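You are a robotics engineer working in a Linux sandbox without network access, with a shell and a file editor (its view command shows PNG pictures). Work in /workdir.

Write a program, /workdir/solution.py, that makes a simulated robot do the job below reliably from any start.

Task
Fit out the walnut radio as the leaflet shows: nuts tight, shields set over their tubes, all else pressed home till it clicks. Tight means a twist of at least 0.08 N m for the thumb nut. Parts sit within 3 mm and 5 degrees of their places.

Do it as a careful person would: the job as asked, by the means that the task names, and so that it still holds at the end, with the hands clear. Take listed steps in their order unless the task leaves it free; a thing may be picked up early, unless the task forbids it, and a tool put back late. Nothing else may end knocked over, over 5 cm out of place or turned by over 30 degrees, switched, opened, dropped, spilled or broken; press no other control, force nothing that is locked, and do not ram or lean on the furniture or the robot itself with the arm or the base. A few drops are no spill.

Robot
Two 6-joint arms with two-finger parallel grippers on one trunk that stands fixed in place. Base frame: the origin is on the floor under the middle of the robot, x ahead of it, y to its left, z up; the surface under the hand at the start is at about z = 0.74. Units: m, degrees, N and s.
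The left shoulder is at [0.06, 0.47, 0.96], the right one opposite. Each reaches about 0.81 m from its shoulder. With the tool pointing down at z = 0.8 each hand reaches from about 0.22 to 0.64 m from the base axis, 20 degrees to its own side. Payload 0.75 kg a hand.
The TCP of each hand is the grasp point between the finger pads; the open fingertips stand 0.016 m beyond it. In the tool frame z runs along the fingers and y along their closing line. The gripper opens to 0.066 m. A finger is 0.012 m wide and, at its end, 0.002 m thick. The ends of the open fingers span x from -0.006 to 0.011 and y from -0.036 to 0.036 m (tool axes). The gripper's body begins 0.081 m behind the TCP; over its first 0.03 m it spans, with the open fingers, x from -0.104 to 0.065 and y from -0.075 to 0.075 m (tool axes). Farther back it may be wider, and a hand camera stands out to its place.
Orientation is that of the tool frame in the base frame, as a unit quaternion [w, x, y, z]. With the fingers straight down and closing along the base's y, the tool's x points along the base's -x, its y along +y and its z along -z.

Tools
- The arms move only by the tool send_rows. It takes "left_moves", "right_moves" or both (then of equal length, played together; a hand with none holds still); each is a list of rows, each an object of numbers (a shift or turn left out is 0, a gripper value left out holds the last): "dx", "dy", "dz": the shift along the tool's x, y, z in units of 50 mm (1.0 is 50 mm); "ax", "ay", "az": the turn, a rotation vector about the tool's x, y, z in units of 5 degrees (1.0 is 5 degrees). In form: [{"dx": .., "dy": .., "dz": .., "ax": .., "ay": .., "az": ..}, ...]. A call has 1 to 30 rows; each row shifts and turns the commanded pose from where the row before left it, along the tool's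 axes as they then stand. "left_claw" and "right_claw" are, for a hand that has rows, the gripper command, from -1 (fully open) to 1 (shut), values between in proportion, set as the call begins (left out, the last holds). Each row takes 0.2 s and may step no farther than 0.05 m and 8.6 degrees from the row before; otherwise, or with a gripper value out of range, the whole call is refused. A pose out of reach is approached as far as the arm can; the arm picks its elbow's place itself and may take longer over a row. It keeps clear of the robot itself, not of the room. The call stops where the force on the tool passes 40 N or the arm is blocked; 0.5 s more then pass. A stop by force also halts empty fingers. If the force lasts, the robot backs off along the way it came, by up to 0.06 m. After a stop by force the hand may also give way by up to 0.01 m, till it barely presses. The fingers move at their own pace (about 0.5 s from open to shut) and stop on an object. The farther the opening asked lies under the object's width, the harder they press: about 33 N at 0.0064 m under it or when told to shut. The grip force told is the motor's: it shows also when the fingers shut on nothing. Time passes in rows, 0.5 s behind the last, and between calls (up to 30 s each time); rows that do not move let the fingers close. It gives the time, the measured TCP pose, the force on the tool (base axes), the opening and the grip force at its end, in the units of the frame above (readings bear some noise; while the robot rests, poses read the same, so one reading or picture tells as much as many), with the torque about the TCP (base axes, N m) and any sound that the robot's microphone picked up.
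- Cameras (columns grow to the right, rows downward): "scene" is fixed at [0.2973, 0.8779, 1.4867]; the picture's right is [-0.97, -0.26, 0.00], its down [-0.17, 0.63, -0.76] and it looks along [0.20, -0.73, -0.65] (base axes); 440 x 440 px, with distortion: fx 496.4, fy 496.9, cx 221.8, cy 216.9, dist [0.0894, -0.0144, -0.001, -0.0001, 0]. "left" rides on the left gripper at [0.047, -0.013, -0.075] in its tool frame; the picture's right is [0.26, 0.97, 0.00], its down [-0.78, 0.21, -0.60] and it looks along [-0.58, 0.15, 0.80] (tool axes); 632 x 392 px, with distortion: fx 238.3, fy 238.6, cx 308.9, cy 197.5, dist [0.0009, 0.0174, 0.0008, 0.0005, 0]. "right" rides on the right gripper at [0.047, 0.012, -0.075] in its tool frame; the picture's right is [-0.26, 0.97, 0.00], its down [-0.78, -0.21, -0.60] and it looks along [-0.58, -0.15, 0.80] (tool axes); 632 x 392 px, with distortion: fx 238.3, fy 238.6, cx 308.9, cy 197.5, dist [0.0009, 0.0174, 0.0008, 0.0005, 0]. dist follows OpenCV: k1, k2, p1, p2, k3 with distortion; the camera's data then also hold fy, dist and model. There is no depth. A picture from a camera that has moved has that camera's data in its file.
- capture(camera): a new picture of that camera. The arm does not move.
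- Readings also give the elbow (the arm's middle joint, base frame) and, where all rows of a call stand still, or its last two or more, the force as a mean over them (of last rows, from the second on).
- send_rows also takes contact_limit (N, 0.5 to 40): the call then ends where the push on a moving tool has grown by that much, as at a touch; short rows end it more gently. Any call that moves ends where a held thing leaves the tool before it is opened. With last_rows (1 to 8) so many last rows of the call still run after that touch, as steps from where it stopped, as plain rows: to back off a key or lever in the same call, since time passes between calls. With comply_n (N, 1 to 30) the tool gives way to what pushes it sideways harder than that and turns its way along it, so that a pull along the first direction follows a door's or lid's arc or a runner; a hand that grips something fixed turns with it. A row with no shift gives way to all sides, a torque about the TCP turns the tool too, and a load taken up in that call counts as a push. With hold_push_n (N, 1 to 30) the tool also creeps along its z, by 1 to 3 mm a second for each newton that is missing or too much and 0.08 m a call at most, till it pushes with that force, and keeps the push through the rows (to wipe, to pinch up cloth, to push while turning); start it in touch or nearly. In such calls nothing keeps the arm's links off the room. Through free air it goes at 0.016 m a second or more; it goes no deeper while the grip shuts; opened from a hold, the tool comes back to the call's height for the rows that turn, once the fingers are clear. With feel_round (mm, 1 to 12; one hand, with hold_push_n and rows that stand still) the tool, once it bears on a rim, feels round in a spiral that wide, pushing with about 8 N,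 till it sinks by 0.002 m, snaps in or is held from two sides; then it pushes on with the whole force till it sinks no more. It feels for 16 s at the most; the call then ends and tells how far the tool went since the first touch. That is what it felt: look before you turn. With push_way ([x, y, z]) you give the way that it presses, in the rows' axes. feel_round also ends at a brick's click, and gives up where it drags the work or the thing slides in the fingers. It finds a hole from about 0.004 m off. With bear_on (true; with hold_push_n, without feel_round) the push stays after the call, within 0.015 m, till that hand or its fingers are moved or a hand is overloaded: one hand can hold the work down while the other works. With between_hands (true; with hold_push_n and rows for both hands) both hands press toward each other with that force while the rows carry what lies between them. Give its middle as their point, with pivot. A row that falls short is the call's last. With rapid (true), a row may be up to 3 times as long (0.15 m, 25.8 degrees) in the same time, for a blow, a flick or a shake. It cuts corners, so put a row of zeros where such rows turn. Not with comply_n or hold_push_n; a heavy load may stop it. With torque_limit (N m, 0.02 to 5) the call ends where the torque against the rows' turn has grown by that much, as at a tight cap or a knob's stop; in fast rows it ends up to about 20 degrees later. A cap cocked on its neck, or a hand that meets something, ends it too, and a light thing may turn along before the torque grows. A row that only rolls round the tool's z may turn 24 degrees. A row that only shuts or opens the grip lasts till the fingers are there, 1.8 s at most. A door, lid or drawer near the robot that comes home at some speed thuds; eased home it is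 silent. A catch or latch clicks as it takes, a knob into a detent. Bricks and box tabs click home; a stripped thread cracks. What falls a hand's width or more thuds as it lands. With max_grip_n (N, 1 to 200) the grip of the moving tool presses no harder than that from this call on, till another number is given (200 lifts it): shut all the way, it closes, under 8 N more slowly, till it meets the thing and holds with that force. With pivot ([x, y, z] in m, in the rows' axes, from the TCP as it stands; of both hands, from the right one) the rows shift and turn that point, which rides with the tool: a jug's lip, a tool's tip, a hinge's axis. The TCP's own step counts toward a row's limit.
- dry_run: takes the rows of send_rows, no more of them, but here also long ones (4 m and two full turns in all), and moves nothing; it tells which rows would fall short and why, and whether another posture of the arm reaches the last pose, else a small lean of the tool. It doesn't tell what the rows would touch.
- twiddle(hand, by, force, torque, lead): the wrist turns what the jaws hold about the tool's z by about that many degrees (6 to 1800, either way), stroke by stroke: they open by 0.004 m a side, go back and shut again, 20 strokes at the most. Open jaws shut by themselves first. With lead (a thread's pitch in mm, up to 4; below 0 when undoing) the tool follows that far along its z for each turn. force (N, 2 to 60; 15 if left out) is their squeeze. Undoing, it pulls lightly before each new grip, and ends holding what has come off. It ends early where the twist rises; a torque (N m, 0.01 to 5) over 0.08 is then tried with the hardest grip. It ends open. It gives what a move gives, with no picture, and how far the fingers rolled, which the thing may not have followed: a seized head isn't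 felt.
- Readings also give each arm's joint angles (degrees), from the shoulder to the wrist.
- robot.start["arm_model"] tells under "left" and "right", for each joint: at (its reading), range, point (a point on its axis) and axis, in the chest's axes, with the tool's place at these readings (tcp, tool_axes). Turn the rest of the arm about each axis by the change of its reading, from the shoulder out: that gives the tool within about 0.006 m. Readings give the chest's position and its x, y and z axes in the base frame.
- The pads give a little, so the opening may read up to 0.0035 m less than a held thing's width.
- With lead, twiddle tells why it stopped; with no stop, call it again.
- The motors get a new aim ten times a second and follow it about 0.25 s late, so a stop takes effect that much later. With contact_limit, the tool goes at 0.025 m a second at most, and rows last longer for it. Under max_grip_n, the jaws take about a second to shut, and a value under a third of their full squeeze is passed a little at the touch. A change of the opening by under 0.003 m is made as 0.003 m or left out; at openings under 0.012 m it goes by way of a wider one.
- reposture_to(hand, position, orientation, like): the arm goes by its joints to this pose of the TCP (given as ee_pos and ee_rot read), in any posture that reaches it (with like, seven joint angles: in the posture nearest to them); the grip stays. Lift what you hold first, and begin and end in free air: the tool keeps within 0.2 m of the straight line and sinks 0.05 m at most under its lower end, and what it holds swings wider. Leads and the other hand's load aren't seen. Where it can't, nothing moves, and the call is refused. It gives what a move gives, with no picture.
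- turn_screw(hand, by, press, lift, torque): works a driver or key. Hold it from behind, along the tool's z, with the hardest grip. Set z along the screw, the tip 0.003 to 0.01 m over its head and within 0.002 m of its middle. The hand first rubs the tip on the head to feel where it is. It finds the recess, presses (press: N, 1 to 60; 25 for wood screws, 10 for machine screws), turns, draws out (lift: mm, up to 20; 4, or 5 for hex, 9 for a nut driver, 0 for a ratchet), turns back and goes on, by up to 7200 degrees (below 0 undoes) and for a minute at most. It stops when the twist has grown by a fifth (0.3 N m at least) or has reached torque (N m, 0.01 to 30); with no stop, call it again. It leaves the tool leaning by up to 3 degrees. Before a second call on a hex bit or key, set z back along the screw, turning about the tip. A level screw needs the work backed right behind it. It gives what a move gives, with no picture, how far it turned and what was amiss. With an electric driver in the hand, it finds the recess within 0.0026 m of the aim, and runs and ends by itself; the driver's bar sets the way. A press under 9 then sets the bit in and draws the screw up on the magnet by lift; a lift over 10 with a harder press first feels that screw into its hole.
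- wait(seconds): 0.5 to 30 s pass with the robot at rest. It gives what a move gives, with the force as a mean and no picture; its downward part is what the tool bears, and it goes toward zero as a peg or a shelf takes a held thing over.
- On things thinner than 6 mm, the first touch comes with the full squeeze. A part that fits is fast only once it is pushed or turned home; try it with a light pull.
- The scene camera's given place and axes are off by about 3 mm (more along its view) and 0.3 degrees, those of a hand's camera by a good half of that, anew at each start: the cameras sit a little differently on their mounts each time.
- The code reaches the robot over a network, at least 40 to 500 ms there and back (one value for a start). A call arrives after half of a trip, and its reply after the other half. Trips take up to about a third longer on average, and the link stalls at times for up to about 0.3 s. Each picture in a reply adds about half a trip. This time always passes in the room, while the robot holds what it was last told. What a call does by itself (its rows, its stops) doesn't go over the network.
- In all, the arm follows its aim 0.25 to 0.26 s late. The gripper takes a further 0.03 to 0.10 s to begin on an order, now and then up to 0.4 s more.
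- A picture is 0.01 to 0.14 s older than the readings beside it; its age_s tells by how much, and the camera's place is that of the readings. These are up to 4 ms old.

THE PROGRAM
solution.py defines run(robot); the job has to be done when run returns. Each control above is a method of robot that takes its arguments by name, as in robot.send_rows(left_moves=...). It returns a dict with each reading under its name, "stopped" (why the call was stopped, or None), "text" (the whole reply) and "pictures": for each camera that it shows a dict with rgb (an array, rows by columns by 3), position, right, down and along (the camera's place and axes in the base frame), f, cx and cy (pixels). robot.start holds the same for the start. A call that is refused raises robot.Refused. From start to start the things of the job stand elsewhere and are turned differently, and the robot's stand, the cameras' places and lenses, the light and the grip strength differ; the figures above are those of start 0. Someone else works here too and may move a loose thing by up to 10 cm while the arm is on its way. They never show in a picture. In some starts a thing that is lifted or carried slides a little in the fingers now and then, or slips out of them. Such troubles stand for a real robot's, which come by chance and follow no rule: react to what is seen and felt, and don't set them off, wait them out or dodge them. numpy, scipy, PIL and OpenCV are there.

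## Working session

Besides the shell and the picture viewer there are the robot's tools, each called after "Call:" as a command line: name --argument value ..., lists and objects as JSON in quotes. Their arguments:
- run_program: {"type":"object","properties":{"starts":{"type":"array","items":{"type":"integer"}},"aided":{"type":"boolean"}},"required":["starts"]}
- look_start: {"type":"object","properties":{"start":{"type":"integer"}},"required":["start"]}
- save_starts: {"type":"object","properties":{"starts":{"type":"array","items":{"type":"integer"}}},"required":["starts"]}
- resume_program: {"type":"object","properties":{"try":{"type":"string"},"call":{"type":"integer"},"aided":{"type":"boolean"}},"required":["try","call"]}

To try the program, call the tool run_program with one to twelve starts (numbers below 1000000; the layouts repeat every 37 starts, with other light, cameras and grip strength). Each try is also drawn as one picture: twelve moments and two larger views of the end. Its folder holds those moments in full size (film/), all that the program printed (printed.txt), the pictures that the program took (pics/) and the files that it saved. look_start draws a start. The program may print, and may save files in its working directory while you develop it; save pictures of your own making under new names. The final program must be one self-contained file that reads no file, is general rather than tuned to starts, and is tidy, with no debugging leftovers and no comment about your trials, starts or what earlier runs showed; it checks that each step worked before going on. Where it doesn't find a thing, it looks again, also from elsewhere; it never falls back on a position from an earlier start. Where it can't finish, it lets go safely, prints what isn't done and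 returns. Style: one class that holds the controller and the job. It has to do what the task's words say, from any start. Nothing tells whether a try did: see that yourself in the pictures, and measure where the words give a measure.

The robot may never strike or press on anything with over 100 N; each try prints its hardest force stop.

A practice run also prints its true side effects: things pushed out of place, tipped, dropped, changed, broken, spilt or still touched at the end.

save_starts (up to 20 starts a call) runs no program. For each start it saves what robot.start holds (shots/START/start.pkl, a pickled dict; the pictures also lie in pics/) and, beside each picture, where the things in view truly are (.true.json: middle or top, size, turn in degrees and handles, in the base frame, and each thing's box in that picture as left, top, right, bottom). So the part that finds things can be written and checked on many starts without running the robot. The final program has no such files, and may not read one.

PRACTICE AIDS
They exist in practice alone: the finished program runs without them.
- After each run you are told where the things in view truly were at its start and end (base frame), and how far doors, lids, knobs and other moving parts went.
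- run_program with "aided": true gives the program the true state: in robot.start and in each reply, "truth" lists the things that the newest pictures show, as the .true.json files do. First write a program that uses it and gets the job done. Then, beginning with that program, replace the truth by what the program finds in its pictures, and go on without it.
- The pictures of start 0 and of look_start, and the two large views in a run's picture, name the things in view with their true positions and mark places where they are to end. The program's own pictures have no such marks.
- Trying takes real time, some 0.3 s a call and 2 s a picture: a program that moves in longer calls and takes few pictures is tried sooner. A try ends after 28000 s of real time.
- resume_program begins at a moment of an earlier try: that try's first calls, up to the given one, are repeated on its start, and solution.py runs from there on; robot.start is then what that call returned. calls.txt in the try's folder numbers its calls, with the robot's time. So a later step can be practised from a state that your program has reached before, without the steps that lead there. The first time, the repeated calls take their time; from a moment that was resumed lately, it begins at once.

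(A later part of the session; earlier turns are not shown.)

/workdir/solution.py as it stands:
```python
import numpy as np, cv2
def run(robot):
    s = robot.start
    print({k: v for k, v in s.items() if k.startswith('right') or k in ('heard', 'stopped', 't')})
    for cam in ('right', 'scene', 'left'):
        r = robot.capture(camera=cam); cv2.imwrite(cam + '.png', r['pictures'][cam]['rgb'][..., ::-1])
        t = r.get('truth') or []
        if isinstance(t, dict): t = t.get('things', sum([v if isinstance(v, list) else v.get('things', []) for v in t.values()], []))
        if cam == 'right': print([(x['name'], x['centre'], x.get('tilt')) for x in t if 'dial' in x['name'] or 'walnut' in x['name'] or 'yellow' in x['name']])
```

Call:
resume_program --try "045_start21" --call 579 --aided true

```text
start 21: the program ran to its end; ended at 1401 s after 3 calls; force stops 0; side effects: wireless dial1 is still touched; picture: runs/047_start21/film.png
truly, at the start (base frame, m): walnut radio middle [0.554, 0.035, 0.78], turned -92.0 degrees; tube shield middle [0.724, 0.264, 0.79], turned -64.0 degrees; tube shield middle [0.648, 0.374, 0.79], turned -98.0 degrees; thumb nut middle [0.522, -0.278, 0.747], turned -85.0 degrees; thumb nut middle [0.437, -0.339, 0.747], turned -83.0 degrees; radio tube middle [0.465, 0.345, 0.791], turned -82.0 degrees; radio tube middle [0.534, 0.355, 0.791], turned -82.0 degrees; radio tube middle [0.475, 0.275, 0.791], turned -82.0 degrees; radio tube middle [0.544, 0.285, 0.791], turned -82.0 degrees; red coil middle [0.729, 0.437, 0.771], turned -61.0 degrees; green coil middle [0.463, 0.479, 0.771], turned -115.0 degrees; yellow coil middle [0.555, 0.481, 0.771], turned -89.0 degrees; tuning dial middle [0.366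, -0.156, 0.752], turned -109.0 degrees; tuning dial middle [0.384, -0.26, 0.752], turned -70.0 degrees; small knob middle [0.487, -0.207, 0.752], turned -86.0 degrees; small knob middle [0.531, -0.218, 0.752], turned -89.0 degrees
truly, at the end (base frame, m): walnut radio middle [0.556, 0.035, 0.78], turned -92.0 degrees; tube shield middle [0.624, 0.092, 0.85], turned -125.0 degrees; tube shield middle [0.626, 0.154, 0.85], turned -118.0 degrees; thumb nut middle [0.549, -0.053, 0.815], turned -35.0 degrees; thumb nut middle [0.548, -0.103, 0.815], turned -48.0 degrees; radio tube middle [0.62, -0.031, 0.845], turned -50.0 degrees; radio tube middle [0.622, 0.031, 0.845], turned -140.0 degrees; red coil middle [0.559, 0.127, 0.831], turned -93.0 degrees; green coil middle [0.557, 0.065, 0.831], turned -110.0 degrees; yellow coil middle [0.555, 0.003, 0.831], turned -89.0 degrees; tuning dial middle [0.493, 0.152, 0.813], turned -112.0 degrees; tuning dial middle [0.491, 0.077, 0.813], turned -7.0 degrees; small knob middle [0.487, -0.207, 0.752], turned -86.0 degrees; small knob middle [0.531, -0.218, 0.752], turned -89.0 degrees; horn driver middle [0.62, -0.175, 0.763], turned -90.0 degrees; horn middle [0.628, -0.312, 0.84], turned -7.0 degrees
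{'stopped': None, 't': 1401.2, 'right_ee_pos': [0.4911, 0.0705, 0.8268], 'right_ee_rot': [0.344, -0.393, 0.83, 0.194], 'right_ft_force': [-12.0, -16.0, 17.4], 'right_wrist_torque': [-0.04, -0.28, 0.06], 'right_gripper_width': 0.0286, 'right_finger_force': 30.3, 'right_joint angles': [50.5, 53.1, 0.0, 62.2, 9.5, 18.5, -7.9], 'right_elbow': [0.2351, -0.2571, 1.0928], "right joints allow a turn about the tool's z of": [180.0, -170.0]}
[('walnut radio', [0.556, 0.035, 0.78], 0), ('yellow coil', [0.555, 0.003, 0.831], 0), ('tuning dial', [0.493, 0.152, 0.813], 0), ('tuning dial', [0.491, 0.077, 0.813], 2)]
```

```bash
cd /workdir && cat src/*.py > solution.py && cmp solution.py old/final1.py && wc -l src/* && ls runs | tail -30
```

```text
   89 src/a_head.py
   94 src/b_geo.py
  209 src/c_vis.py
   90 src/c_wshape.py
   92 src/c_xkinds.py
  312 src/d_cls.py
  142 src/e_find.py
  212 src/f_plan.py
  466 src/g_job.py
    4 src/z_run.py
 1710 total
043_start13
043_start2
043_start6
043_start8
044_start75
044_start78
044_start79
044_start82
044_start83
044_start85
044_start86
044_start87
044_start88
044_start89
044_start90
044_start91
045_start20
045_start21
045_start22
045_start23
045_start24
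045_start25
045_start26
045_start27
045_start28
045_start29
045_start30
045_start31
046_start21
047_start21
```

```bash
cd /workdir && cat src/g_job.py
```

```text
    # ------------------------------------------------------------ picking up and putting down

    def measure_resting(self, part, reach):
        """Looks for a part within reach of where it is thought to stand or lie."""
        yaw = 5 * DEG if part.kind.bent and part.seat is None else 1e-4
        guesses, spread = [part.frame], [3 * MM, 3 * MM, 2 * MM, 0.3 * DEG, 0.3 * DEG, yaw]
        if fallen(part.frame):
            guesses, spread = stirred(part.kind, part.frame), FALLEN_SPREAD
        view = self.look()
        for rise in (2 * MM, reach):
            fit = self.sight(view, part, guesses, grid((reach, MM), (reach, MM), (rise, 2 * MM)), spread)
            if fit.good:
                part.frame = fit.frame
                return
        raise RuntimeError("it isn't where it was seen")

    def measure_load(self, view, doubt=0.3, margin=0.11, jolted=False):
        """Measures how the load sits in the fingers, within this doubt (mm and degrees) of how it sat.
        If that fits the picture better by margin, it is taken to have slid or swung between them;
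        a tall part may swing far when it is jolted, and the horn by its own weight."""
        part, tool, pads = self.load, self.tool_at(view.hand, view.joints), pose(PAD)
        swing = 45 if part.kind.bent else 24 if jolted and part.kind.tall else 9
        frame, spread = tool @ part.held, np.array([MM, MM, MM, DEG, DEG, DEG if part.kind.bent else 1e-4])
        guesses = [tool @ nudged(pads, (0, 0, 0, 0, angle, 0)) @ inverse(pads) @ part.held
                   for angle in grid((swing * DEG, 3 * DEG))[:, 0]]
        firm = self.sight(view, part, [frame], grid(0, 0, 0), doubt * spread)
        for reach in (6 * MM, 22 * MM):
            loose = self.sight(view, part, guesses, grid((reach, MM), 0, (reach, MM)) @ tool[:3, :3].T, 2 * spread)
            if max(firm.worth, loose.worth) > 0.75:
                break
        fit = loose if loose.worth > max(firm.worth + margin, 0.7) else firm
        if fit.share > 0.35:
            part.held = inverse(tool) @ fit.frame
        return fit

    def grasp(self, part, tilt, swing, rise=0.0):
        """Grips a part, looking at it twice on the way in. The tool leans more if the reach needs it."""
        kind, seen = part.kind, part.frame

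        def near(share):
            point = carry(part.frame, (kind.grip + rise) * UP)
            veer = pointing(part.frame) - pointing(seen) if fallen(seen) else 0
            tools = [self.holding(self.hand, point, tilt + more, swing + veer) for more in np.arange(0, 12) * DEG]
            tool = next((tool for tool in tools if self.reaches(self.hand, tool)), tools[0])
            return shifted(tool, share * retreat(kind, tool))

        self.travel(near(1), **self.jaws(kind.width + 0.016))
        self.measure_resting(part, 0.016)
        try:
            self.go(near(0.55), 0.01)
            self.measure_resting(part, 0.005)
            self.go(near(0.1), 0.006)
            self.settle(near(0), PAD, 1.3 * MM, 1.5 * MM)
            self.grip(0, max_grip_n=200)
            if abs(self.opening() - kind.width) > 4.5 * MM:
                raise RuntimeError("the fingers didn't close on it")
        except RuntimeError:
            self.grip(kind.width + 0.016)
            self.go(near(1), 0.008)
            raise
        held = inverse(self.tool()) @ part.frame
        part.held, self.load = shifted(held, (0, -carry(held, kind.grip * UP)[1], 0)), part

    def take(self, part, hold):
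        self.use(hold.hand)
        self.anchor()
        self.grasp(part, hold.tilt, hold.swing, hold.rise)
        self.shift(0.04 * UP)
        self.measure_load(self.look(), doubt=1.5)

    def upright(self, axes, foot):
        """The tool's pose near these axes that holds the load upright with its foot at a point."""
        held = self.load.held
        axes = turn(np.cross(axes @ held[:3, 2], UP)) @ axes
        return pose(foot - axes @ held[:3, 3], axes)

    def let_go(self):
        """Takes the strain off the load, opens the fingers and lifts them clear."""
        part = self.load
        self.follow([self.joints[self.hand]], push=2)
        frame, self.load = self.tool() @ part.held, None
        part.frame = frame if fallen(frame) else pose(frame[:3, 3], about_z(yaw_of(frame)))
        if part.seat is not None:
            self.seat(part, part.seat[:2, 3] / MM, part.kind.rest, yaw_of(frame))
        self.grip(part.kind.width + 0.014)
        self.shift(retreat(part.kind, self.tool()))

    def set_down(self, spots):
        """Stands the load on the handiest of these points."""
        part = self.load
        hold = self.best_stand(self.hand, part.kind, part.held, spots)
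        spot = hold.foot
        self.travel(self.upright(hold.axes, spot + 0.03 * UP))
        self.measure_load(self.look(), jolted=True)
        self.go(self.upright(hold.axes, spot + 5 * MM * UP), 0.006)
        self.follow(self.line(self.tool(), self.upright(hold.axes, spot - 3 * MM * UP), 2 * MM), push=0.5)
        self.let_go()
        part.frame[2, 3] = spot[2]

    def put_away(self):
        """Stands the load on the table. A fallen part that can't be stood from this hold is laid down handier."""
        part, spots = self.load, self.free_spots(self.load.kind.shape.radius)
        lay = self.best_lay(self.hand, part.kind, part.held, self.layings(part.kind) if fallen(part.frame) else ())
        if self.best_stand(self.hand, part.kind, part.held, spots).cost <= lay.cost:
            self.set_down(spots)
            return
        self.travel(shifted(lay.tool, 0.03 * UP))
        self.go(shifted(lay.tool, 5 * MM * UP), 0.006)
        self.follow(self.line(self.tool(), shifted(lay.tool, -2 * MM * UP), 2 * MM), push=0.5)
        self.let_go()

    def right(self, part):
        """Stands a part up that has fallen over, if the hands can get at it."""
        for _ in range(3):
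            hold = self.plan_righting(part) if fallen(part.frame) else None
            if hold is None or hold.cost > 150:
                return
            self.take(part, hold)
            self.put_away()

    # ------------------------------------------------------------ putting a part in its place

    def load_height(self):
        return carry(self.tool(), self.load.held[:3, 3])[2] - PANEL

    def lower(self, axes, at, offset):
        """Lowers the load into its place, with a wiggle if it catches; tells whether it went in.
        Held up, the soft arm pushes outward, so the aim draws back as it passes below the rim."""
        rim = self.place(at, self.load.kind.entry)
        frame = about_z(self.bearing(self.hand, rim)) * MM

        def over(depth, angle=0.0, wiggle=0.0):
            out, aside = 1.3 * wiggle * np.cos(angle) - 0.3 * max(depth - 0.5, 0), 2.5 * wiggle * np.sin(angle)
            return self.upright(axes, rim + frame @ (offset[0] + out, offset[1] + aside, -depth))

        self.settle(over(-2.5), self.load.held[:3, 3], 0.7 * MM, 2 * MM)
        for way in ([over(depth) for depth in (-1, 0.5, 2, 3.5, 5)],
                    [over(6.5, angle, 1) for angle in np.linspace(np.pi, 5 * np.pi, 13)] + [over(6.5)]):
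            self.follow([self.readings_for(self.hand, tool) for tool in way], push=0.1)
            if self.load_height() < self.load.kind.entry - 3.5 * MM:
                return True
        return False

    def sink(self, tool):
        """Lets the load down to this pose, in which it rests; tells by a look whether it got there."""
        level = self.load.kind.rest + 3.5 * MM
        self.follow(self.line(self.tool(), tool, 3 * MM), push=0.3)
        if self.load_height() > level - MM:
            self.follow([self.readings_for(self.hand, tool)], push=5)
        self.measure_load(self.look(), margin=0.16)
        return self.load_height() < level

    def set_in(self, at, tries):
        """Steers the load over its place and lowers it in. If it lands on the rim, it is lifted and tried again."""
        kind = self.load.kind
        axes = self.best_stand(self.hand, kind, self.load.held, [self.place(at, kind.home)]).axes

        def over(height):
            return self.upright(axes, self.place(at, height))

        self.travel(over(kind.above + 0.03))
        for height in sorted({kind.above + 0.014, kind.above + 0.006, kind.entry + 0.006}, reverse=True):
            view = self.look()
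            self.measure_load(view)
            if not kind.bent:
                self.follow_radio(view)
            self.go(over(height), 0.006)
        for attempt, offset in enumerate(tries):
            view = self.look()
            self.measure_load(view, margin=0.07 if attempt else 0.11, jolted=attempt > 0)
            self.learn_panel(view)
            if self.lower(axes, at, offset) and self.sink(over(kind.rest)):
                self.seat(self.load, at, kind.rest)
                return
            self.drive(self.line(self.tool(), over(kind.entry + 5 * MM), 4 * MM))
        self.drive(self.line(self.tool(), over(kind.above + 0.02), 0.008))
        raise RuntimeError("it won't go into its place")

    def draw_radio(self, at):
        """Draws the radio a little toward its front by the bare shaft at this place, with one finger behind it.
        The pull slants toward the middle, which turns the radio more and shifts it less, and a little upward."""
        slant = yaw_of(self.radio()) + np.sign(at[1]) * 25 * DEG
        way, point = -about_z(slant)[:, 0], self.place(at, SHAFT_GRIP)
        holds = [(hand, attitude(slant + side * 90 * DEG, tilt)) for hand, side, tilt in product(HANDS, (1, -1), TILTS)]
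        costs = [axes[2, 2] + self.strain(hand, pose(point - axes @ PAD, axes), 0.024, [0.03 * way])
                 for hand, axes in holds]
        hand, axes = holds[np.argmin(costs)]
        self.use(hand)

        def over(height):
            return pose(self.place(at, SHAFT_GRIP + height) - axes @ PAD, axes)

        self.travel(over(0.03), **self.jaws(0.024))
        self.follow_radio(self.look())
        self.go(over(0.006), 0.006)
        self.settle(over(0), PAD, 1.5 * MM, 1.5 * MM)
        self.grip(0, max_grip_n=200)
        force, drawn, stopped = 13, 0.0, None
        while drawn < 0.012 and force < 24 and not stopped:
            goal = shifted(over(0), (drawn + 0.005) * way)
            stopped = self.follow([self.readings_for(hand, goal)], force, way + 0.3 * UP)
            before, drawn = drawn, (self.tool() - over(0))[:3, 3] @ way
            force += 2 * (drawn < before + 2.5 * MM)
        self.anchor()
        self.grip(0.024)
        self.shift(0.12 * UP)
        self.find_radio(forget=True)

    def make_room(self, parts):
        """Draws the radio forward by a few centimetres at most, while these parts stand too close behind it to grip."""
        for _ in range(7):
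            x, y, _ = carry(inverse(self.radio()), [part.frame[:3, 3] for part in parts]).T
            moved = twist_between(self.first_radio, self.radio())
            bare = [at for name, at in STEPS if name in ("dial", "knob") and not self.seated(name, at)]
            behind = x.min() >= CABINET[0] and np.abs(y).min() <= CABINET[1] + 0.02
            if (not bare or not behind or np.hypot(*moved[:2]) > 0.028 or abs(moved[5]) > 20 * DEG
                    or any(self.best_hold(hand, part.kind, part.frame[:3, 3], tilt).cost < 8
                           for part, hand, tilt in product(parts, HANDS, TILTS))):
                return
            self.draw_radio(min(bare, key=lambda at: abs(at[1] * MM - y[0])))

    def fetch(self, name, at):
        """Takes up a part so that it can go to its place, by way of the table if one hold won't do for both."""
        for part in self.parts:
            self.right(part)
        parts = [part for part in self.parts if part.name == name and part.seat is None and not fallen(part.frame)]
        if not parts:
            raise RuntimeError("it isn't to be seen, or lies where it can't be righted")
        self.make_room(parts)
        goal = self.place(at, parts[0].kind.home)
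        plan = self.plan_carry(parts, goal)
        if plan.cost > 12 and not parts[0].kind.bent:
            relay = self.plan_relay(parts, goal)
            if relay.cost + 3 < plan.cost:
                self.take(relay.part, relay.hold)
                self.set_down([relay.goal])
                plan = self.plan_carry([relay.part], goal)
        if plan.cost > 150:
            raise RuntimeError("no hand can bring it to its place")
        self.take(plan.part, plan.hold)

    # ------------------------------------------------------------ making it fast

    def clicks_owed(self):
        """How many clicks the step at hand still lacks: its own, and one for each part that came out again."""
        return 1 + sum(sound.count("pop") - sound.count("snap") for sound in self.sounds)

    def press(self):
        """Presses the load down, harder each time and following it if it slides, till it clicks; then eases off."""
        start = self.tool()
        for push in (8, 14, 20, 26, 30, 33, 33):
            sunk = start[2, 3] - self.tool()[2, 3]
            stopped = self.follow([self.readings_for(self.hand, shifted(start, -(sunk + 1.5 * MM) * UP))], push=push)
            if stopped or self.clicks_owed() < 1 or sunk > 8 * MM:
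                break
        self.follow([self.joints[self.hand]] * 5, push=np.linspace(3 if stopped else push, 3, 6)[1:])

    def arc(self, point, tilt, first, last):
        """The joint readings that swing the pads about the upright through a point."""
        swings = np.linspace(first, last, int(abs(last - first) / (7 * DEG)) + 2)[1:]
        return [self.readings_for(self.hand, self.holding(self.hand, point, tilt, swing)) for swing in swings]

    def swing_about(self, point):
        """How far the tool is now swung off the arm's plane through a point."""
        x, y = self.tool()[:2, 1]
        return (np.arctan2(-x, y) - self.bearing(self.hand, point) + np.pi) % (2 * np.pi) - np.pi

    def screw(self, nut, at):
        """Turns a nut down stroke by stroke, till it shows at the foot of its stud and its twist has
        stopped two strokes. The looks between also follow the radio, which creeps under the strokes."""
        hand, tilt, swing = self.plan_screwing(self.place(at, nut.kind.home + nut.kind.grip))
        self.use(hand)
        above = self.holding(hand, self.place(at, nut.kind.rest + 0.034), tilt, 0)
        self.travel(above, **self.jaws(0.03))
        stops = 0
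        for _ in range(int(2 * NUT_TURNS * np.pi / swing / 3)):
            height = self.inspect(nut)
            if height > nut.kind.home + 0.8 * MM:
                stops = 0
            if stops >= 2:
                return
            point = self.place(at, height + 7 * MM)

            def swung(last, **options):
                return self.follow(self.arc(point, tilt, self.swing_about(point), last), **options) or ""

            self.go(self.holding(hand, point, tilt, 0), 0.006)
            for _ in range(3):
                swung(swing, pause=3, **self.jaws(0.03))
                stopped = swung(-swing, push=2, pause=5, max_grip_n=NUT_GRIP, torque_limit=NUT_TWIST, **self.jaws(0))
                stops += "torque" in stopped
                if stops > 2 or "force" in stopped:
                    break
            swung(0, pause=3, **self.jaws(0.03))
            self.go(above, 0.008)
        raise RuntimeError("it doesn't get tight")

    def horn_angle(self, horn):
        """Looks at the horn from above; returns how far it has still to turn. It goes the long way
        round, which keeps its bell off the hand."""
        foot = horn.frame[:3, 3]
        point = foot - 0.17 * about_z(self.bearing(self.hand, foot))[:, 0]
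        tool = self.holding(self.hand, np.r_[point[:2], 1.07], 10 * DEG, 0)
        self.travel(self.raised(tool, PANEL), **self.jaws(FULL_OPENING))
        view = self.look()
        self.learn_panel(view, (8, 5, 3, 2))
        for reach in (30, 180):
            guesses = [horn.frame @ pose(rotation=about_z(yaw)) for yaw in grid((reach * DEG, 2 * DEG))[:, 0]]
            fit = self.sight(view, horn, guesses, grid((2 * MM, MM), (2 * MM, MM), 0),
                             [MM, MM, MM, 0.5 * DEG, 0.5 * DEG, 3 * DEG])
            if fit.score + fit.share > 0.88:
                self.seat(horn, DRIVER_CUP, horn.kind.rest, yaw_of(fit.frame))
                return (np.pi - yaw_of(horn.seat) + 1) % (2 * np.pi) - 1
        raise RuntimeError("it isn't where it was put")

    def turn_horn(self, horn):
        """Turns the horn in its socket till its bell faces the front, and presses it home."""
        for _ in range(9):
            angle = self.horn_angle(horn)
            if abs(angle) < 3 * DEG and self.clicks_owed() < 1:
                return
            tilt, first, last = self.plan_stroke(horn, angle + (self.clicks_owed() < 1) * np.sign(angle) * 2 * DEG)
            self.grasp(horn, tilt, first)
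            self.follow(self.arc(carry(self.tool(), PAD), tilt, first, last), push=4)
            if abs(angle) < 15 * DEG:
                self.press()
            self.let_go()
        raise RuntimeError("it won't turn and click")

    def seat(self, part, at, height, yaw=0.0):
        """Notes that a part stands in its place, and so moves with the radio."""
        part.seat = pose((at[0] * MM, at[1] * MM, height), about_z(yaw - yaw_of(self.radio())))
        part.frame = self.radio() @ part.seat

    def inspect(self, part, reach=6 * MM):
        """Makes sure by a look that a part stands in its place; returns its foot's height over the panel."""
        view = self.look()
        self.follow_radio(view, 0.3)
        fit = self.sight(view, part, [part.frame], grid((2 * MM, MM), (2 * MM, MM), (reach, MM)),
                         [MM, MM, 2 * MM, DEG, DEG, 1e-4])
        if not fit.good:
            raise RuntimeError("it doesn't show in its place")
        return fit.frame[2, 3] - PANEL

    def revisit(self, part):
        """Looks from close by whether a part that was let go in its place is still there. If not, it is loose again."""
        kind = part.kind
        foot = part.frame[:3, 3] + (kind.shape.height - kind.grip + 0.025) * UP
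        hold = cheapest(self.best_hold(hand, kind, foot, tilt) for hand, tilt in product(HANDS, TILTS))
        self.use(hold.hand)
        tool = self.holding(hold.hand, foot + kind.grip * UP, hold.tilt, hold.swing)
        self.travel(tool, **self.jaws(kind.width + 0.016))
        try:
            self.inspect(part, 0.018)
        except RuntimeError:
            part.seat = None
            raise

    def fasten(self, part, at):
        """Presses or screws a part home that has been set in its place, and lets it go."""
        clicks = part.name not in ("nut", "shield")
        if not self.load and not part.kind.bent:
            self.revisit(part)
        if clicks and not part.kind.bent and self.clicks_owed() > 0:
            if not self.load:
                hold = self.plan_carry([part], part.frame[:3, 3]).hold
                self.use(hold.hand)
                self.grasp(part, hold.tilt, hold.swing)
                if np.linalg.norm(part.frame[:3, 3] - self.place(at, part.kind.rest)) > 5 * MM:
                    part.seat = None
                    self.shift(0.03 * UP)
                    raise RuntimeError("it stood on the rim")
            self.press()
        if self.load:
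            self.let_go()
        if part.name == "nut":
            self.screw(part, at)
        if part.kind.bent:
            self.turn_horn(part)
        if clicks and self.clicks_owed() > 0:
            raise RuntimeError("it didn't click")
        self.seat(part, at, part.kind.home, yaw_of(part.frame))
        self.inspect(part)

    # ------------------------------------------------------------ the job

    def free_hand(self):
        """Lets go of the load in its place or on the table; the horn goes back to where it stood."""
        if self.load and abs(self.opening() - self.load.kind.width) > 5 * MM:
            self.load = None
        if self.load and self.load.seat is not None:
            self.let_go()
        elif self.load and self.load.kind.bent:
            self.set_down([self.load.frame[:3, 3]])
        elif self.load:
            self.put_away()

    def recover(self, attempt):
        """Gets ready to try a step again. The horn can't stand on the table, so it stays in the hand."""
        self.sag[self.hand] = SAG.copy()
        self.anchor()
        load = self.load
        if load and load.kind.bent and load.seat is None and self.opening() > load.kind.width - 5 * MM:
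            return
        self.free_hand()
        self.find_radio(forget=True)
        self.survey(attempt, toppled=True)
        self.find_leaflet()

    def seated(self, name, at):
        """The part of this name that stands at this place, if there is one."""
        return next((part for part in self.parts if part.name == name and part.seat is not None
                     and np.allclose(part.seat[:2, 3], np.multiply(at, MM))), None)

    def fit(self, name, at):
        """Does one step of the leaflet, trying again where something goes wrong."""
        self.sounds.clear()
        for attempt in range(ATTEMPTS):
            try:
                if attempt:
                    self.recover(attempt)
                if not self.seated(name, at):
                    if not self.load:
                        self.fetch(name, at)
                    self.set_in(at, np.roll(RETRY_OFFSETS, -4 * attempt, 0)[:6])
                self.fasten(self.seated(name, at), at)
                return
            except (RuntimeError, ValueError, self.robot.Refused) as trouble:
                self.report(f"{name}: {trouble}")
        raise RuntimeError(f"the {name} can't be fitted")

    def prepare(self):
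        for self.hand in HANDS[::-1]:
            self.anchor()
        for self.hand in HANDS[::-1]:
            self.go(self.facing((0.33, 0.45, 1.05), 10))
        for hand in HANDS:
            self.use(hand)
            self.calibrate()
        self.first_radio = self.radio()
        self.find_leaflet()
        self.survey()

    def report(self, text):
        print(text)

    def finish(self):
        """Leaves the working hand empty and clear of the bench."""
        try:
            if self.load:
                self.anchor()
                self.free_hand()
            self.park()
        except (RuntimeError, ValueError, self.robot.Refused) as trouble:
            self.report(f"The hand couldn't be taken clear: {trouble}")

    def work(self):
        try:
            self.prepare()
            for name, at in STEPS:
                self.fit(name, at)
                self.done += 1
        except (RuntimeError, ValueError, self.robot.Refused) as trouble:
            self.report(f"Stopped, as {trouble}. Not fitted: " + ", ".join(name for name, _ in STEPS[self.done:]))
        self.finish()
```

```bash
cd /workdir && cat src/a_head.py src/b_geo.py src/d_cls.py
```

```text
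"""Fits out the walnut radio in the order of its leaflet.

Each arm is calibrated against the radio's panel with its own camera. Every part is found
on the table, measured again in the fingers, steered over its place and pressed or screwed
home, and is looked at once more before the next one is fetched.
"""
from functools import lru_cache
from itertools import product
from types import SimpleNamespace as Record

import cv2
import numpy as np
from scipy.spatial.transform import Rotation

HANDS = ("left", "right")
MM, DEG = 1e-3, np.pi / 180
UP = np.array([0.0, 0.0, 1.0])
TABLE, PANEL = 0.740, 0.800
STAND_FRONT, STAND_TOP = 0.18, 0.83

# The arm: link lengths, the limits that plans keep to, and its soft joints. A joint's command
# leads its reading by its sag, give or take its play; the sag grows with the wrist's reach.
UPPER_ARM, FOREARM, HAND = np.hypot(0.3, 0.06), 0.3, 0.2
ELBOW_OFFSET = np.arctan2(0.06, 0.3)
JOINT_LOW = np.array([-120, -60, 22, -130, 11, -165]) * DEG
JOINT_HIGH = np.array([120, 69, 155, 130, 118, 165]) * DEG
SAG = np.array([0, -0.1, -0.4, 0, -0.1, 0]) * DEG
SAG_PER_REACH = np.array([0, -2.2, 0, 0, 0, 0]) * DEG
PLAY = np.array([0.17, 0.6, 0.25, 0.15, 0.15, 0.1]) * DEG
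SAG_RANGE = 1.6 * DEG
SAG_LEARNING = np.array([0.5, 0.5, 0.4, 0.15, 0.25, 0.15])
STIFFNESS = np.array([100, 275, 245, 100, 115, 100])
CAMERA_MOUNT = {"left": ((47.3, -12.7, -75.5), (-31.19, -23.92, 72.4)),
                "right": ((47.1, 12.7, -75.6), (-25.64, -33.38, 100.8))}
# Spread of one arm's errors: six joint offsets, the base's shift, the camera's shift and turn.
ARM_SPREAD = np.r_[np.array([0.5, 0.7, 0.8, 2.5, 2.0, 4.0]) * DEG, [3 * MM] * 3,
                   np.array([1.1, 1.1, 2.0]) * MM, [0.2 * DEG] * 3]
VIEW_SPREAD = np.r_[[0.3 * MM] * 3, [0.07 * DEG] * 3]

# Two convex pieces of a finger in the tool frame (mm), y counted outward from its pad.
FINGER = (np.array([[6.5, 0, 16], [-2, 0, 16], [8, 1.5, 16], [-11, 0, -41], [-12.5, 0, -44], [20, 23, -37],
                    [0, 11, -40]]) * MM,
          np.array([[25, 5.5, -49], [28, 28, -49], [11.5, 3.5, -25], [18, 25.5, -34.5], [-28, 6, -44],
                    [-20, 26, -60], [-16.5, 7.5, -76.5], [17.5, 27, -71.5]]) * MM)
# Its edges as the camera sees them: from, to, outward side, number of points.
FINGER_EDGES = (((-2, 0.1, 14.6), (-9.1, 1.9, -6.6), (-1, -1, 0), 14),
                ((8.8, 2.4, 14.4), (14.4, 13.5, -12), (1, 1, 1), 14),
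                ((1.2, 0, 16.2), (4.8, 0, 16.2), (0, -1, 1), 4))
# The rest of the hand as boxes (mm): palm, wrist, camera and the block opposite the camera.
HAND_BOXES = (((-32, -55, -150), (32, 55, -100)), ((-35, -35, -235), (35, 35, -150)),
              ((30, -28, -100), (65, 28, -66)), ((-106, -27, -135), (-32, 27, -81)))
FULL_OPENING = 0.066
PAD = np.array([2.5, 0, 10]) * MM

# The panel (mm): x runs from its front to its back, y to the left, z up from its face.
PANEL_FRONT, PANEL_BACK, PANEL_SIDE = -104.5, 106.2, 159.6
CABINET = np.array([109, 164]) * MM
STUDS = ((-2, -88), (-2, -138))
TUBE_SOCKETS = ((68, 122), (68, 60), (68, -2), (68, -64))
COIL_CUPS = {"red": (2, 92), "green": (2, 30), "yellow": (2, -32)}
DIAL_SHAFTS = ((-64, 115), (-64, 40))
KNOB_SHAFTS = ((-64, -45), (-64, -110))
DRIVER_CUP = (68, -125)
SHAFT_GRIP = 9 * MM
# The leaflet's corners, from the middle of its lower edge; it leans back on its easel.
LEAFLET = np.array([[0, 210, 0], [0, -210, 0], [144, -210, 260], [144, 210, 260]]) * MM
# A nut's turns from the top of its thread, its twist when tight (N m) and a grip (N) that slips before it strips.
NUT_TURNS, NUT_TWIST, NUT_GRIP = 6, 0.11, 26
# How far the fingers may lean from straight down, how a fallen part's pose may be off, and the tries for a step.
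TILTS = np.arange(0, 69, 4) * DEG
FALLEN_SPREAD = np.array([2 * MM, 3 * MM, 3 * MM, 4 * DEG, 4 * DEG, 1e-4])
ATTEMPTS = 7
# Where a part is aimed at each try (mm): along the hand's heading, which its camera judges worst, and across.
RETRY_OFFSETS = ((0, 0), (0, 0), (-1.2, 0), (1.2, 0), (0, 1), (0, -1),
                 (-2.2, 0.5), (2.2, -0.5), (-1.2, -1.2), (1.2, 1.2))
# Poses to look from, as for the left hand: place, tilt, swing and roll.
# Those for the radio and its panel count from the panel's middle.
RADIO_SPOTS = ((-0.12, 0.14, 0.22), (-0.18, 0.05, 0.24), (-0.07, 0.25, 0.22))
PANEL_SPOTS = (((-0.02, 0.03, 0.16), 25, 0), ((-0.04, 0, 0.15), 20, 45), ((0, 0.1, 0.15), 10, -25),
               ((-0.08, 0.06, 0.11), 20, 10), ((-0.05, 0.05, 0.18), 25, 10, 30))
TABLE_SPOTS = (((0.40, 0.54, 0.98), -10, -30), ((0.36, 0.42, 0.98), -10, 0), ((0.40, 0.30, 1.04), -10, 0),
               ((0.52, 0.30, 1.04), 0, -30), ((0.44, 0.24, 1.04), -10, 0), ((0.36, 0.18, 1.04), -10, 60))
SURVEY_SHIFTS = ((0, 0, 0), (-0.07, -0.05, 0), (0.07, 0.04, -0.01))
# Colour weights whose sum falls from the inside of an edge to its outside.
GREY, WOOD = np.ones(3) / 3, np.array([-1, 0, 0.5])
TINTS = {"red": np.array([1, -0.5, -0.2]), "green": np.array([-0.5, 1, 0]), "yellow": np.array([0.6, 0.6, -0.6])}
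# How an edge shows: as a fall of that sum, as a thin bright line, or as any change of colour.
STEP, RIDGE, CONTRAST = range(3)


# ---------------------------------------------------------------- poses and the arm

def turn(vector):
    return cv2.Rodrigues(np.asarray(vector, float))[0]


def turn_of(rotation):
    return Rotation.from_matrix(rotation).as_rotvec()


def pose(position=(0, 0, 0), rotation=np.eye(3)):
    frame = np.eye(4)
    frame[:3, :3], frame[:3, 3] = rotation, position
    return frame


def inverse(frame):
    return pose(-frame[:3, 3] @ frame[:3, :3], frame[:3, :3].T)


def carry(frame, points):
    return np.asarray(points) @ frame[:3, :3].T + frame[:3, 3]


def nudged(frame, twist):
    """The frame after a shift and a turn given in its own axes."""
    return frame @ pose(twist[:3], turn(twist[3:]))


def twist_between(a, b):
    step = inverse(a) @ b
    return np.r_[step[:3, 3], turn_of(step[:3, :3])]


def shifted(frame, shift):
    return pose(frame[:3, 3] + shift, frame[:3, :3])


def unit(vectors):
    return vectors / (np.linalg.norm(vectors, axis=-1, keepdims=True) + 1e-12)


def about_z(angle):
    c, s = np.cos(angle), np.sin(angle)
    return np.array([[c, -s, 0], [s, c, 0], [0, 0, 1.0]])


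def about_y(angle):
    c, s = np.cos(angle), np.sin(angle)
    return np.array([[c, 0, s], [0, 1.0, 0], [-s, 0, c]])


def yaw_of(frame):
    return np.arctan2(frame[1, 0], frame[0, 0])


def attitude(yaw, tilt):
    """Tool axes with a level closing line, the fingers leaning from straight down toward yaw."""
    return about_z(yaw) @ about_y(np.pi - tilt)


def grid(*ranges):
    """All points of a grid; each range is half its extent and its pitch, or 0."""
    axes = [np.arange(-round(r[0] / r[1]), round(r[0] / r[1]) + 1) * r[1] if r else [0.0] for r in ranges]
    return np.stack(np.meshgrid(*axes, indexing="ij"), -1).reshape(-1, len(ranges))


TABLE_TILES = grid((0.294, 0.042), (0.588, 0.042), 0) + (0.54, 0.04, TABLE)
TILE_SHIFTS = grid((0.021, 0.003), (0.021, 0.003), 0)


def forward(shoulder, q):
    """The tool's pose at these joint angles, with each joint's origin and axis."""
    waist = about_z(q[0])
    elbow = shoulder + waist @ about_y(q[1] + ELBOW_OFFSET)[:, 2] * UPPER_ARM
    forearm = waist @ about_y(q[1] + q[2]) @ about_z(q[3])
    wrist = elbow + forearm[:, 2] * FOREARM
    tool = forearm @ about_y(q[4]) @ about_z(q[5])
    origins = np.array([shoulder, shoulder, elbow, wrist, wrist, wrist])
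    axes = np.array([UP, waist[:, 1], waist[:, 1], forearm[:, 2], forearm[:, 1], tool[:, 2]])
    return pose(wrist + tool[:, 2] * HAND, tool), origins, axes


def joints_for(shoulder, tool):
    wrist = tool[:3, 3] - HAND * tool[:3, 2] - shoulder
    bend = np.arccos(np.clip((wrist @ wrist - UPPER_ARM ** 2 - FOREARM ** 2) / (2 * UPPER_ARM * FOREARM), -1, 1))
    waist = np.arctan2(wrist[1], wrist[0])
    lean = (np.arctan2(np.hypot(wrist[0], wrist[1]), wrist[2])
            - np.arctan2(FOREARM * np.sin(bend), UPPER_ARM + FOREARM * np.cos(bend)))
    rest = (about_z(waist) @ about_y(lean + bend)).T @ tool[:3, :3]
    return np.array([waist, lean - ELBOW_OFFSET, bend + ELBOW_OFFSET, np.arctan2(rest[1, 2], rest[0, 2]),
                     np.arccos(np.clip(rest[2, 2], -1, 1)), np.arctan2(rest[2, 1], -rest[2, 0])])



class RadioFitter:
    """Controls both arms and does the job. One hand works at a time while the other is parked.

    A step that doesn't work out raises RuntimeError, and the part is then tried afresh.
    """

    def __init__(self, robot):
        self.robot = robot
        self.state = robot.start
        chest = np.array(self.state["chest position"]).round(3)
        self.shoulder = {h: chest + self.state["arm_model"][h]["point"][1] for h in HANDS}
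        self.mount = {h: pose(np.array(at) * MM, turn(np.array(by) * DEG)) for h, (at, by) in CAMERA_MOUNT.items()}
        self.joints = {h: self.read_joints(h) for h in HANDS}
        self.aim = {h: None for h in HANDS}
        self.sag = {h: SAG.copy() for h in HANDS}
        # One filter holds both arms' errors and, last, the radio's x, y and yaw.
        self.belief = np.r_[np.zeros(30), 0.52, 0, 0]
        self.doubt = np.diag(np.r_[ARM_SPREAD, ARM_SPREAD, 0, 0, 0] ** 2)
        self.panel_edges, self.cups = panel_model()
        self.hand = HANDS[0]
        self.first_radio = None
        self.leaflet = None
        self.parts = []
        self.boards = []
        self.load = None
        self.sounds = []
        self.done = 0

    # ------------------------------------------------------------ where the arms are

    def read_joints(self, hand):
        w, x, y, z = self.state[hand + "_ee_rot"]
        tool = pose(self.state[hand + "_ee_pos"], Rotation.from_quat([x, y, z, w]).as_matrix())
        return joints_for(self.shoulder[hand], tool)

    def errors(self, hand, belief=None):
        belief = self.belief if belief is None else belief
        return belief[:15] if hand == "left" else belief[15:30]

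    def tool_at(self, hand, joints, belief=None):
        """Where the tool truly is at these joint readings."""
        errors = self.errors(hand, belief)
        return shifted(forward(self.shoulder[hand], joints + errors[:6])[0], errors[6:9])

    def tool(self):
        return self.tool_at(self.hand, self.joints[self.hand])

    def lens(self, hand, belief=None):
        """The camera's true pose in the tool frame."""
        return nudged(self.mount[hand], self.errors(hand, belief)[9:])

    def readings_for(self, hand, tool):
        errors = self.errors(hand)
        return joints_for(self.shoulder[hand], shifted(tool, -errors[6:9])) - errors[:6]

    def reaches(self, hand, tool, elbow=0.0):
        """Whether a pose is within the joints' limits, with the elbow bent by this much at least."""
        joints = self.readings_for(hand, tool)
        return (joints > JOINT_LOW).all() and (joints < JOINT_HIGH).all() and joints[2] > elbow

    def bearing(self, hand, point):
        x, y = point[:2] - self.shoulder[hand][:2]
        return np.arctan2(y, x)

    def opening(self):
        return self.state[self.hand + "_gripper_width"]

    def radio(self, belief=None):
        x, y, yaw = (self.belief if belief is None else belief)[30:]
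        return pose((x, y, PANEL), about_z(yaw))

    def place(self, at, height):
        """The point at this height over a place on the panel, which is given in mm."""
        return carry(self.radio(), (at[0] * MM, at[1] * MM, height))

    # ------------------------------------------------------------ moving

    def note(self, reply):
        self.state = reply
        self.joints = {h: self.read_joints(h) for h in HANDS}
        self.sounds.append(reply.get("heard", ""))

    def resting_lead(self, joints):
        reach = UPPER_ARM * np.sin(joints[1] + ELBOW_OFFSET) + FOREARM * np.sin(joints[1] + joints[2])
        return self.sag[self.hand] + SAG_PER_REACH * reach

    def anchor(self):
        """Gives the arm its commanded pose outright, as rows can only step on from the last one."""
        joints = self.joints[self.hand]
        aim = self.aim[self.hand] = forward(self.shoulder[self.hand], joints + self.resting_lead(joints))[0]
        x, y, z, w = Rotation.from_matrix(aim[:3, :3]).as_quat().tolist()
        self.note(self.robot.reposture_to(hand=self.hand, position=aim[:3, 3].tolist(), orientation=[w, x, y, z],
                                          like=list(self.state[self.hand + "_joint angles"])))

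    def command(self, aims, **options):
        """Sends the commanded pose through these poses; returns why a call stopped, if one did."""
        rows, last = [], self.aim[self.hand]
        for aim in aims:
            twist = twist_between(last, aim)
            count = int(max(np.linalg.norm(twist[:3]) / 0.048, np.linalg.norm(twist[3:]) / (8.4 * DEG))) + 1
            for k in range(count):
                row = np.r_[twist[:3] @ turn(twist[3:] * k / count) / 0.05, twist[3:] / (5 * DEG)] / count
                rows.append(dict(zip(("dx", "dy", "dz", "ax", "ay", "az"), row.tolist())))
            last = aim
        for first in range(0, len(rows), 30):
            self.note(self.robot.send_rows(**{self.hand + "_moves": rows[first:first + 30]}, **options))
            stopped = self.state["stopped"]
            if stopped:
                self.anchor()
                return stopped
        self.aim[self.hand] = last
        return None

    def follow(self, way, push=0.0, toward=-UP, pause=0, **options):
        """Moves through these joint readings, each command leading by the joints' sag and play.

        With push (N, or one for each) the commands also lead by what makes the pads bear that hard, down or toward.
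        Without it they end in the middle of the play, so that the arm doesn't creep on.
        """
        shoulder, last = self.shoulder[self.hand], self.joints[self.hand]
        play = np.clip(joints_for(shoulder, self.aim[self.hand]) - last - self.resting_lead(last), -PLAY, PLAY)
        aims = [self.aim[self.hand]] * pause
        for joints, force in zip(way, np.broadcast_to(push, len(way))):
            moving = np.abs(joints - last) > 0.04 * DEG
            play, last = np.where(moving, np.sign(joints - last) * PLAY, play), np.where(moving, joints, last)
            tool, origins, axes = forward(shoulder, joints + self.errors(self.hand)[:6])
            load = force * np.cross(axes, carry(tool, PAD) - origins) @ toward / STIFFNESS
            resting = joints + self.resting_lead(joints) + load
            aims.append(forward(shoulder, resting + play)[0])
        aims += [aims[-1]] * 2 + [forward(shoulder, resting)[0]] * (0 if force else 2)
        return self.command(aims, **options)

    def line(self, start, end, step=0.03):
        """The joint readings along a straight move of the tool."""
        twist = twist_between(start, end)
        count = int(max(np.linalg.norm(twist[:3]) / step, np.linalg.norm(twist[3:]) / (6 * DEG))) + 1
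        return [self.readings_for(self.hand, nudged(start, twist * k / count)) for k in range(1, count + 1)]

    def drive(self, way, **options):
        """A move through free air. What the joints fall short by at its end is taken for sag."""
        stopped = self.follow(way, **options)
        if stopped:
            raise RuntimeError(stopped)
        sag = self.sag[self.hand] + SAG_LEARNING * np.clip(way[-1] - self.joints[self.hand], -0.5 * DEG, 0.5 * DEG)
        self.sag[self.hand] = np.clip(sag, SAG - SAG_RANGE, SAG + SAG_RANGE)

    def go(self, tool, step=0.03, **options):
        if not self.reaches(self.hand, tool):
            raise RuntimeError("it is out of reach")
        self.drive(self.line(self.tool(), tool, step), **options)

    def shift(self, way):
        self.drive(self.line(self.tool(), shifted(self.tool(), way), 0.008))

    def settle(self, tool, point, across, along):
        """Corrects the tool's pose till a point of it lies this near its goal, level and in height, or nearly so."""
        nearest = np.inf
        for slack in (1, 1, 1, 1.2, 1.4, 1.6, 1.8, 2):
            self.go(tool, 4 * MM)
            miss = carry(self.tool(), point) - carry(tool, point)
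            if np.hypot(*miss[:2]) < slack * across and abs(miss[2]) < slack * along:
                return
            nearest = min(nearest, np.linalg.norm(miss))
            if nearest > 4 * MM and slack > 1.3:
                raise RuntimeError("something is in the way")

    def jaws(self, opening):
        """The option of a call that sets the fingers to this opening."""
        return {self.hand + "_claw": float(np.clip(1 - 2 * opening / FULL_OPENING, -1, 1))}

    def grip(self, opening, **options):
        self.command([self.aim[self.hand]] * 3, **self.jaws(opening), **options)

    # ------------------------------------------------------------ looking

    def look(self):
        return self.view_of(self.hand, self.robot.capture(camera=self.hand)["pictures"][self.hand], self.opening())

    def view_of(self, hand, shot, opening):
        view = picture(shot)
        view.hand, view.opening = hand, opening
        view.joints = joints_for(self.shoulder[hand], view.read @ inverse(self.mount[hand]))
        for piece in FINGER:
            for side in (1, -1):
                corners = (piece + (0, opening / 2, 0)) * (1, side, 1)
                paint_hull(view, view.fingers, carry(inverse(self.lens(hand)), corners), 6)
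        return view

    def camera(self, view, belief=None):
        return self.tool_at(view.hand, view.joints, belief) @ self.lens(view.hand, belief)

    def cover(self, view, behind=None):
        """The pixels taken up by the fingers and the known parts, or by those in front of one part."""
        cover, to_camera = view.fingers.copy(), inverse(self.camera(view))
        frames = [to_camera @ (self.tool_at(view.hand, view.joints) @ part.held if part is self.load else part.frame)
                  for part in self.parts]
        ranges = [np.linalg.norm(carry(frame, (0, 0, part.kind.grip))) for part, frame in zip(self.parts, frames)]
        limit = min([np.inf] + [r for part, r in zip(self.parts, ranges) if part is behind])
        for part, frame, distance in zip(self.parts, frames, ranges):
            if distance < limit:
                paint_hull(view, cover, carry(frame, part.kind.shape.rims[::3, :3]), 2)
        return cover

    def scale_rings(self, view, shape, frame):
        """The pixels of the rings painted round the shafts, which look like a dial's rim, where no body hides them."""
        rings, body, to_camera = np.zeros_like(view.fingers), np.zeros_like(view.fingers), inverse(self.camera(view))
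        for point in carry(to_camera @ self.radio(), self.panel_edges[self.panel_edges[:, 12] == RIDGE, :3]):
            if point[2] > 0.04:
                radius = round(2.1 * MM * view.focal[0] / point[2])
                cv2.circle(rings, pixels(view, point).round().astype(int).tolist(), radius, 1, -1)
        paint_hull(view, body, carry(to_camera @ frame, shape.rims[::3, :3]), 2)
        return rings > body

    def learn(self, view, place, outline, cover, reaches, least, start=None):
        """Fits a model whose pose in the camera's frame follows from the filter's state. If the
        share of its edges that was found is at least this, the filter learns from it."""
        prior = place(self.belief)
        slopes = np.array([twist_between(prior, place(self.belief + step)) for step in np.eye(33) * 1e-5]).T / 1e-5
        jitter = np.array([twist_between(prior, pose(s[:3], turn(s[3:])) @ prior) for s in np.diag(VIEW_SPREAD)])
        spread = slopes @ self.doubt @ slopes.T + jitter.T @ jitter
        fit = fit_edges(view, prior, spread, outline, cover, reaches, start)
        fit.good = fit.share > least and fit.count > (20 if start is None else 70)
        if fit.good:
            gain = self.doubt @ slopes.T @ np.linalg.inv(spread)
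            self.belief = self.belief + gain @ twist_between(prior, fit.frame)
            self.doubt = self.doubt - gain @ (spread - fit.spread) @ gain.T
            for part in self.parts:
                if part.seat is not None:
                    part.frame = self.radio() @ part.seat
        return fit

    def learn_panel(self, view, reaches=(5, 3, 2), start=None):
        def outline(eye):
            return self.panel_edges[~behind_cups(self.panel_edges[:, :3], eye, self.cups)]

        return self.learn(view, lambda belief: inverse(self.camera(view, belief)) @ self.radio(belief),
                          outline, self.cover(view), reaches, 0.55, start)

    def learn_fingers(self, view):
        edges = finger_model(view.opening)
        return self.learn(view, lambda belief: inverse(self.lens(view.hand, belief)), lambda eye: edges,
                          np.zeros_like(view.fingers), (12, 10, 6, 4, 3, 2), 0.8)

    def spot_radio(self, view):
        """Searches a picture for the panel's pattern; returns its x, y and yaw."""
        pitch = 2
        x, y = np.mgrid[150:951:pitch, -500:601:pitch]
        points = carry(inverse(self.camera(view)), np.stack([x * MM, y * MM, np.full(x.shape, PANEL)], -1))
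        seen = in_sight(view, points, view.fingers).astype(np.float32)
        top = blotches(sample(view.image, pixels(view, points)), seen)
        best = -np.inf, None
        for yaw in np.arange(-30, 31, 2.5) * DEG:
            pattern = panel_pattern(yaw, pitch)
            match = cv2.matchTemplate(top, blotches(pattern, np.ones(pattern.shape[:2], np.float32)), cv2.TM_CCORR)
            row, column = np.add(np.unravel_index(match.argmax(), match.shape), np.array(pattern.shape[:2]) // 2)
            if match.max() > best[0]:
                best = match.max(), np.array([x[row, column] * MM, y[row, column] * MM, yaw])
        return best[1]

    def acquire(self, view, forget):
        """Finds the panel anywhere in a picture; with forget, the radio's old place counts for nothing."""
        kept = self.belief.copy(), self.doubt.copy()
        place = self.spot_radio(view)
        if forget:
            self.belief[30:] = place
            self.doubt[30:], self.doubt[:, 30:] = 0, 0
            self.doubt[30:, 30:] = np.diag([0.03, 0.03, 10 * DEG]) ** 2
        start = inverse(self.camera(view)) @ pose((place[0], place[1], PANEL), about_z(place[2]))
        fit = self.learn_panel(view, (12, 10, 8, 6, 4, 3, 2), start)
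        if not fit.good:
            self.belief, self.doubt = kept
        return fit

    def follow_radio(self, view, drift=0.5):
        """Learns from a picture of the panel, which may have slid by about drift (mm) or been moved."""
        step = np.diag(np.r_[np.zeros(30), MM, MM, 0.2 * DEG] ** 2)
        kept = self.doubt = self.doubt + step * drift ** 2
        fit = self.learn_panel(view, (8, 5, 3, 2))
        if fit.expected < 25 or fit.share > 0.43 - 6 / fit.expected:
            return
        self.doubt = kept + step * 5 ** 2
        if not self.learn_panel(view, (12, 10, 8, 5, 3, 2)).good:
            self.doubt = kept
            if not self.acquire(view, True).good:
                raise RuntimeError("the radio isn't where it was")

    def sight(self, view, part, guesses, shifts, spread):
        """Measures a part. Each guessed frame is tried with every shift (base axes); fits then start from
        the best few of them and keep within this spread, given in the part's own axes."""
        camera, shape = self.camera(view), part.kind.shape
        cover = self.cover(view, part) | self.scale_rings(view, shape, guesses[len(guesses) // 2])
        field, starts, fits = masked_field(view, cover), [], []

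        def scores(frame, shifts):
            edges = outline_of(shape, inverse(frame)[:3, 3])
            fitting, seen = match_edges(view, field, frame, edges, shifts)
            return fitting / (seen + 15)

        for guess in guesses:
            score = scores(inverse(camera) @ guess, shifts @ camera[:3, :3])
            for _ in range(min(3, len(shifts))):
                best = shifts[score.argmax()]
                starts.append((score.max(), inverse(camera) @ shifted(guess, best)))
                score[np.linalg.norm(shifts - best, axis=1) < 2.5 * MM] = -1
        for _, start in sorted(starts, key=lambda start: -start[0])[:6]:
            fit = fit_edges(view, start, np.diag(spread) ** 2, lambda eye: outline_of(shape, eye), cover, (4, 3, 2, 2))
            fit.score, fit.frame = scores(fit.frame, np.zeros((1, 3)))[0], camera @ fit.frame
            fit.worth, fit.good = fit.score + 0.7 * fit.merit, fit.score + fit.share > 0.76
            fits.append(fit)
        return max(fits, key=lambda fit: fit.worth)
```

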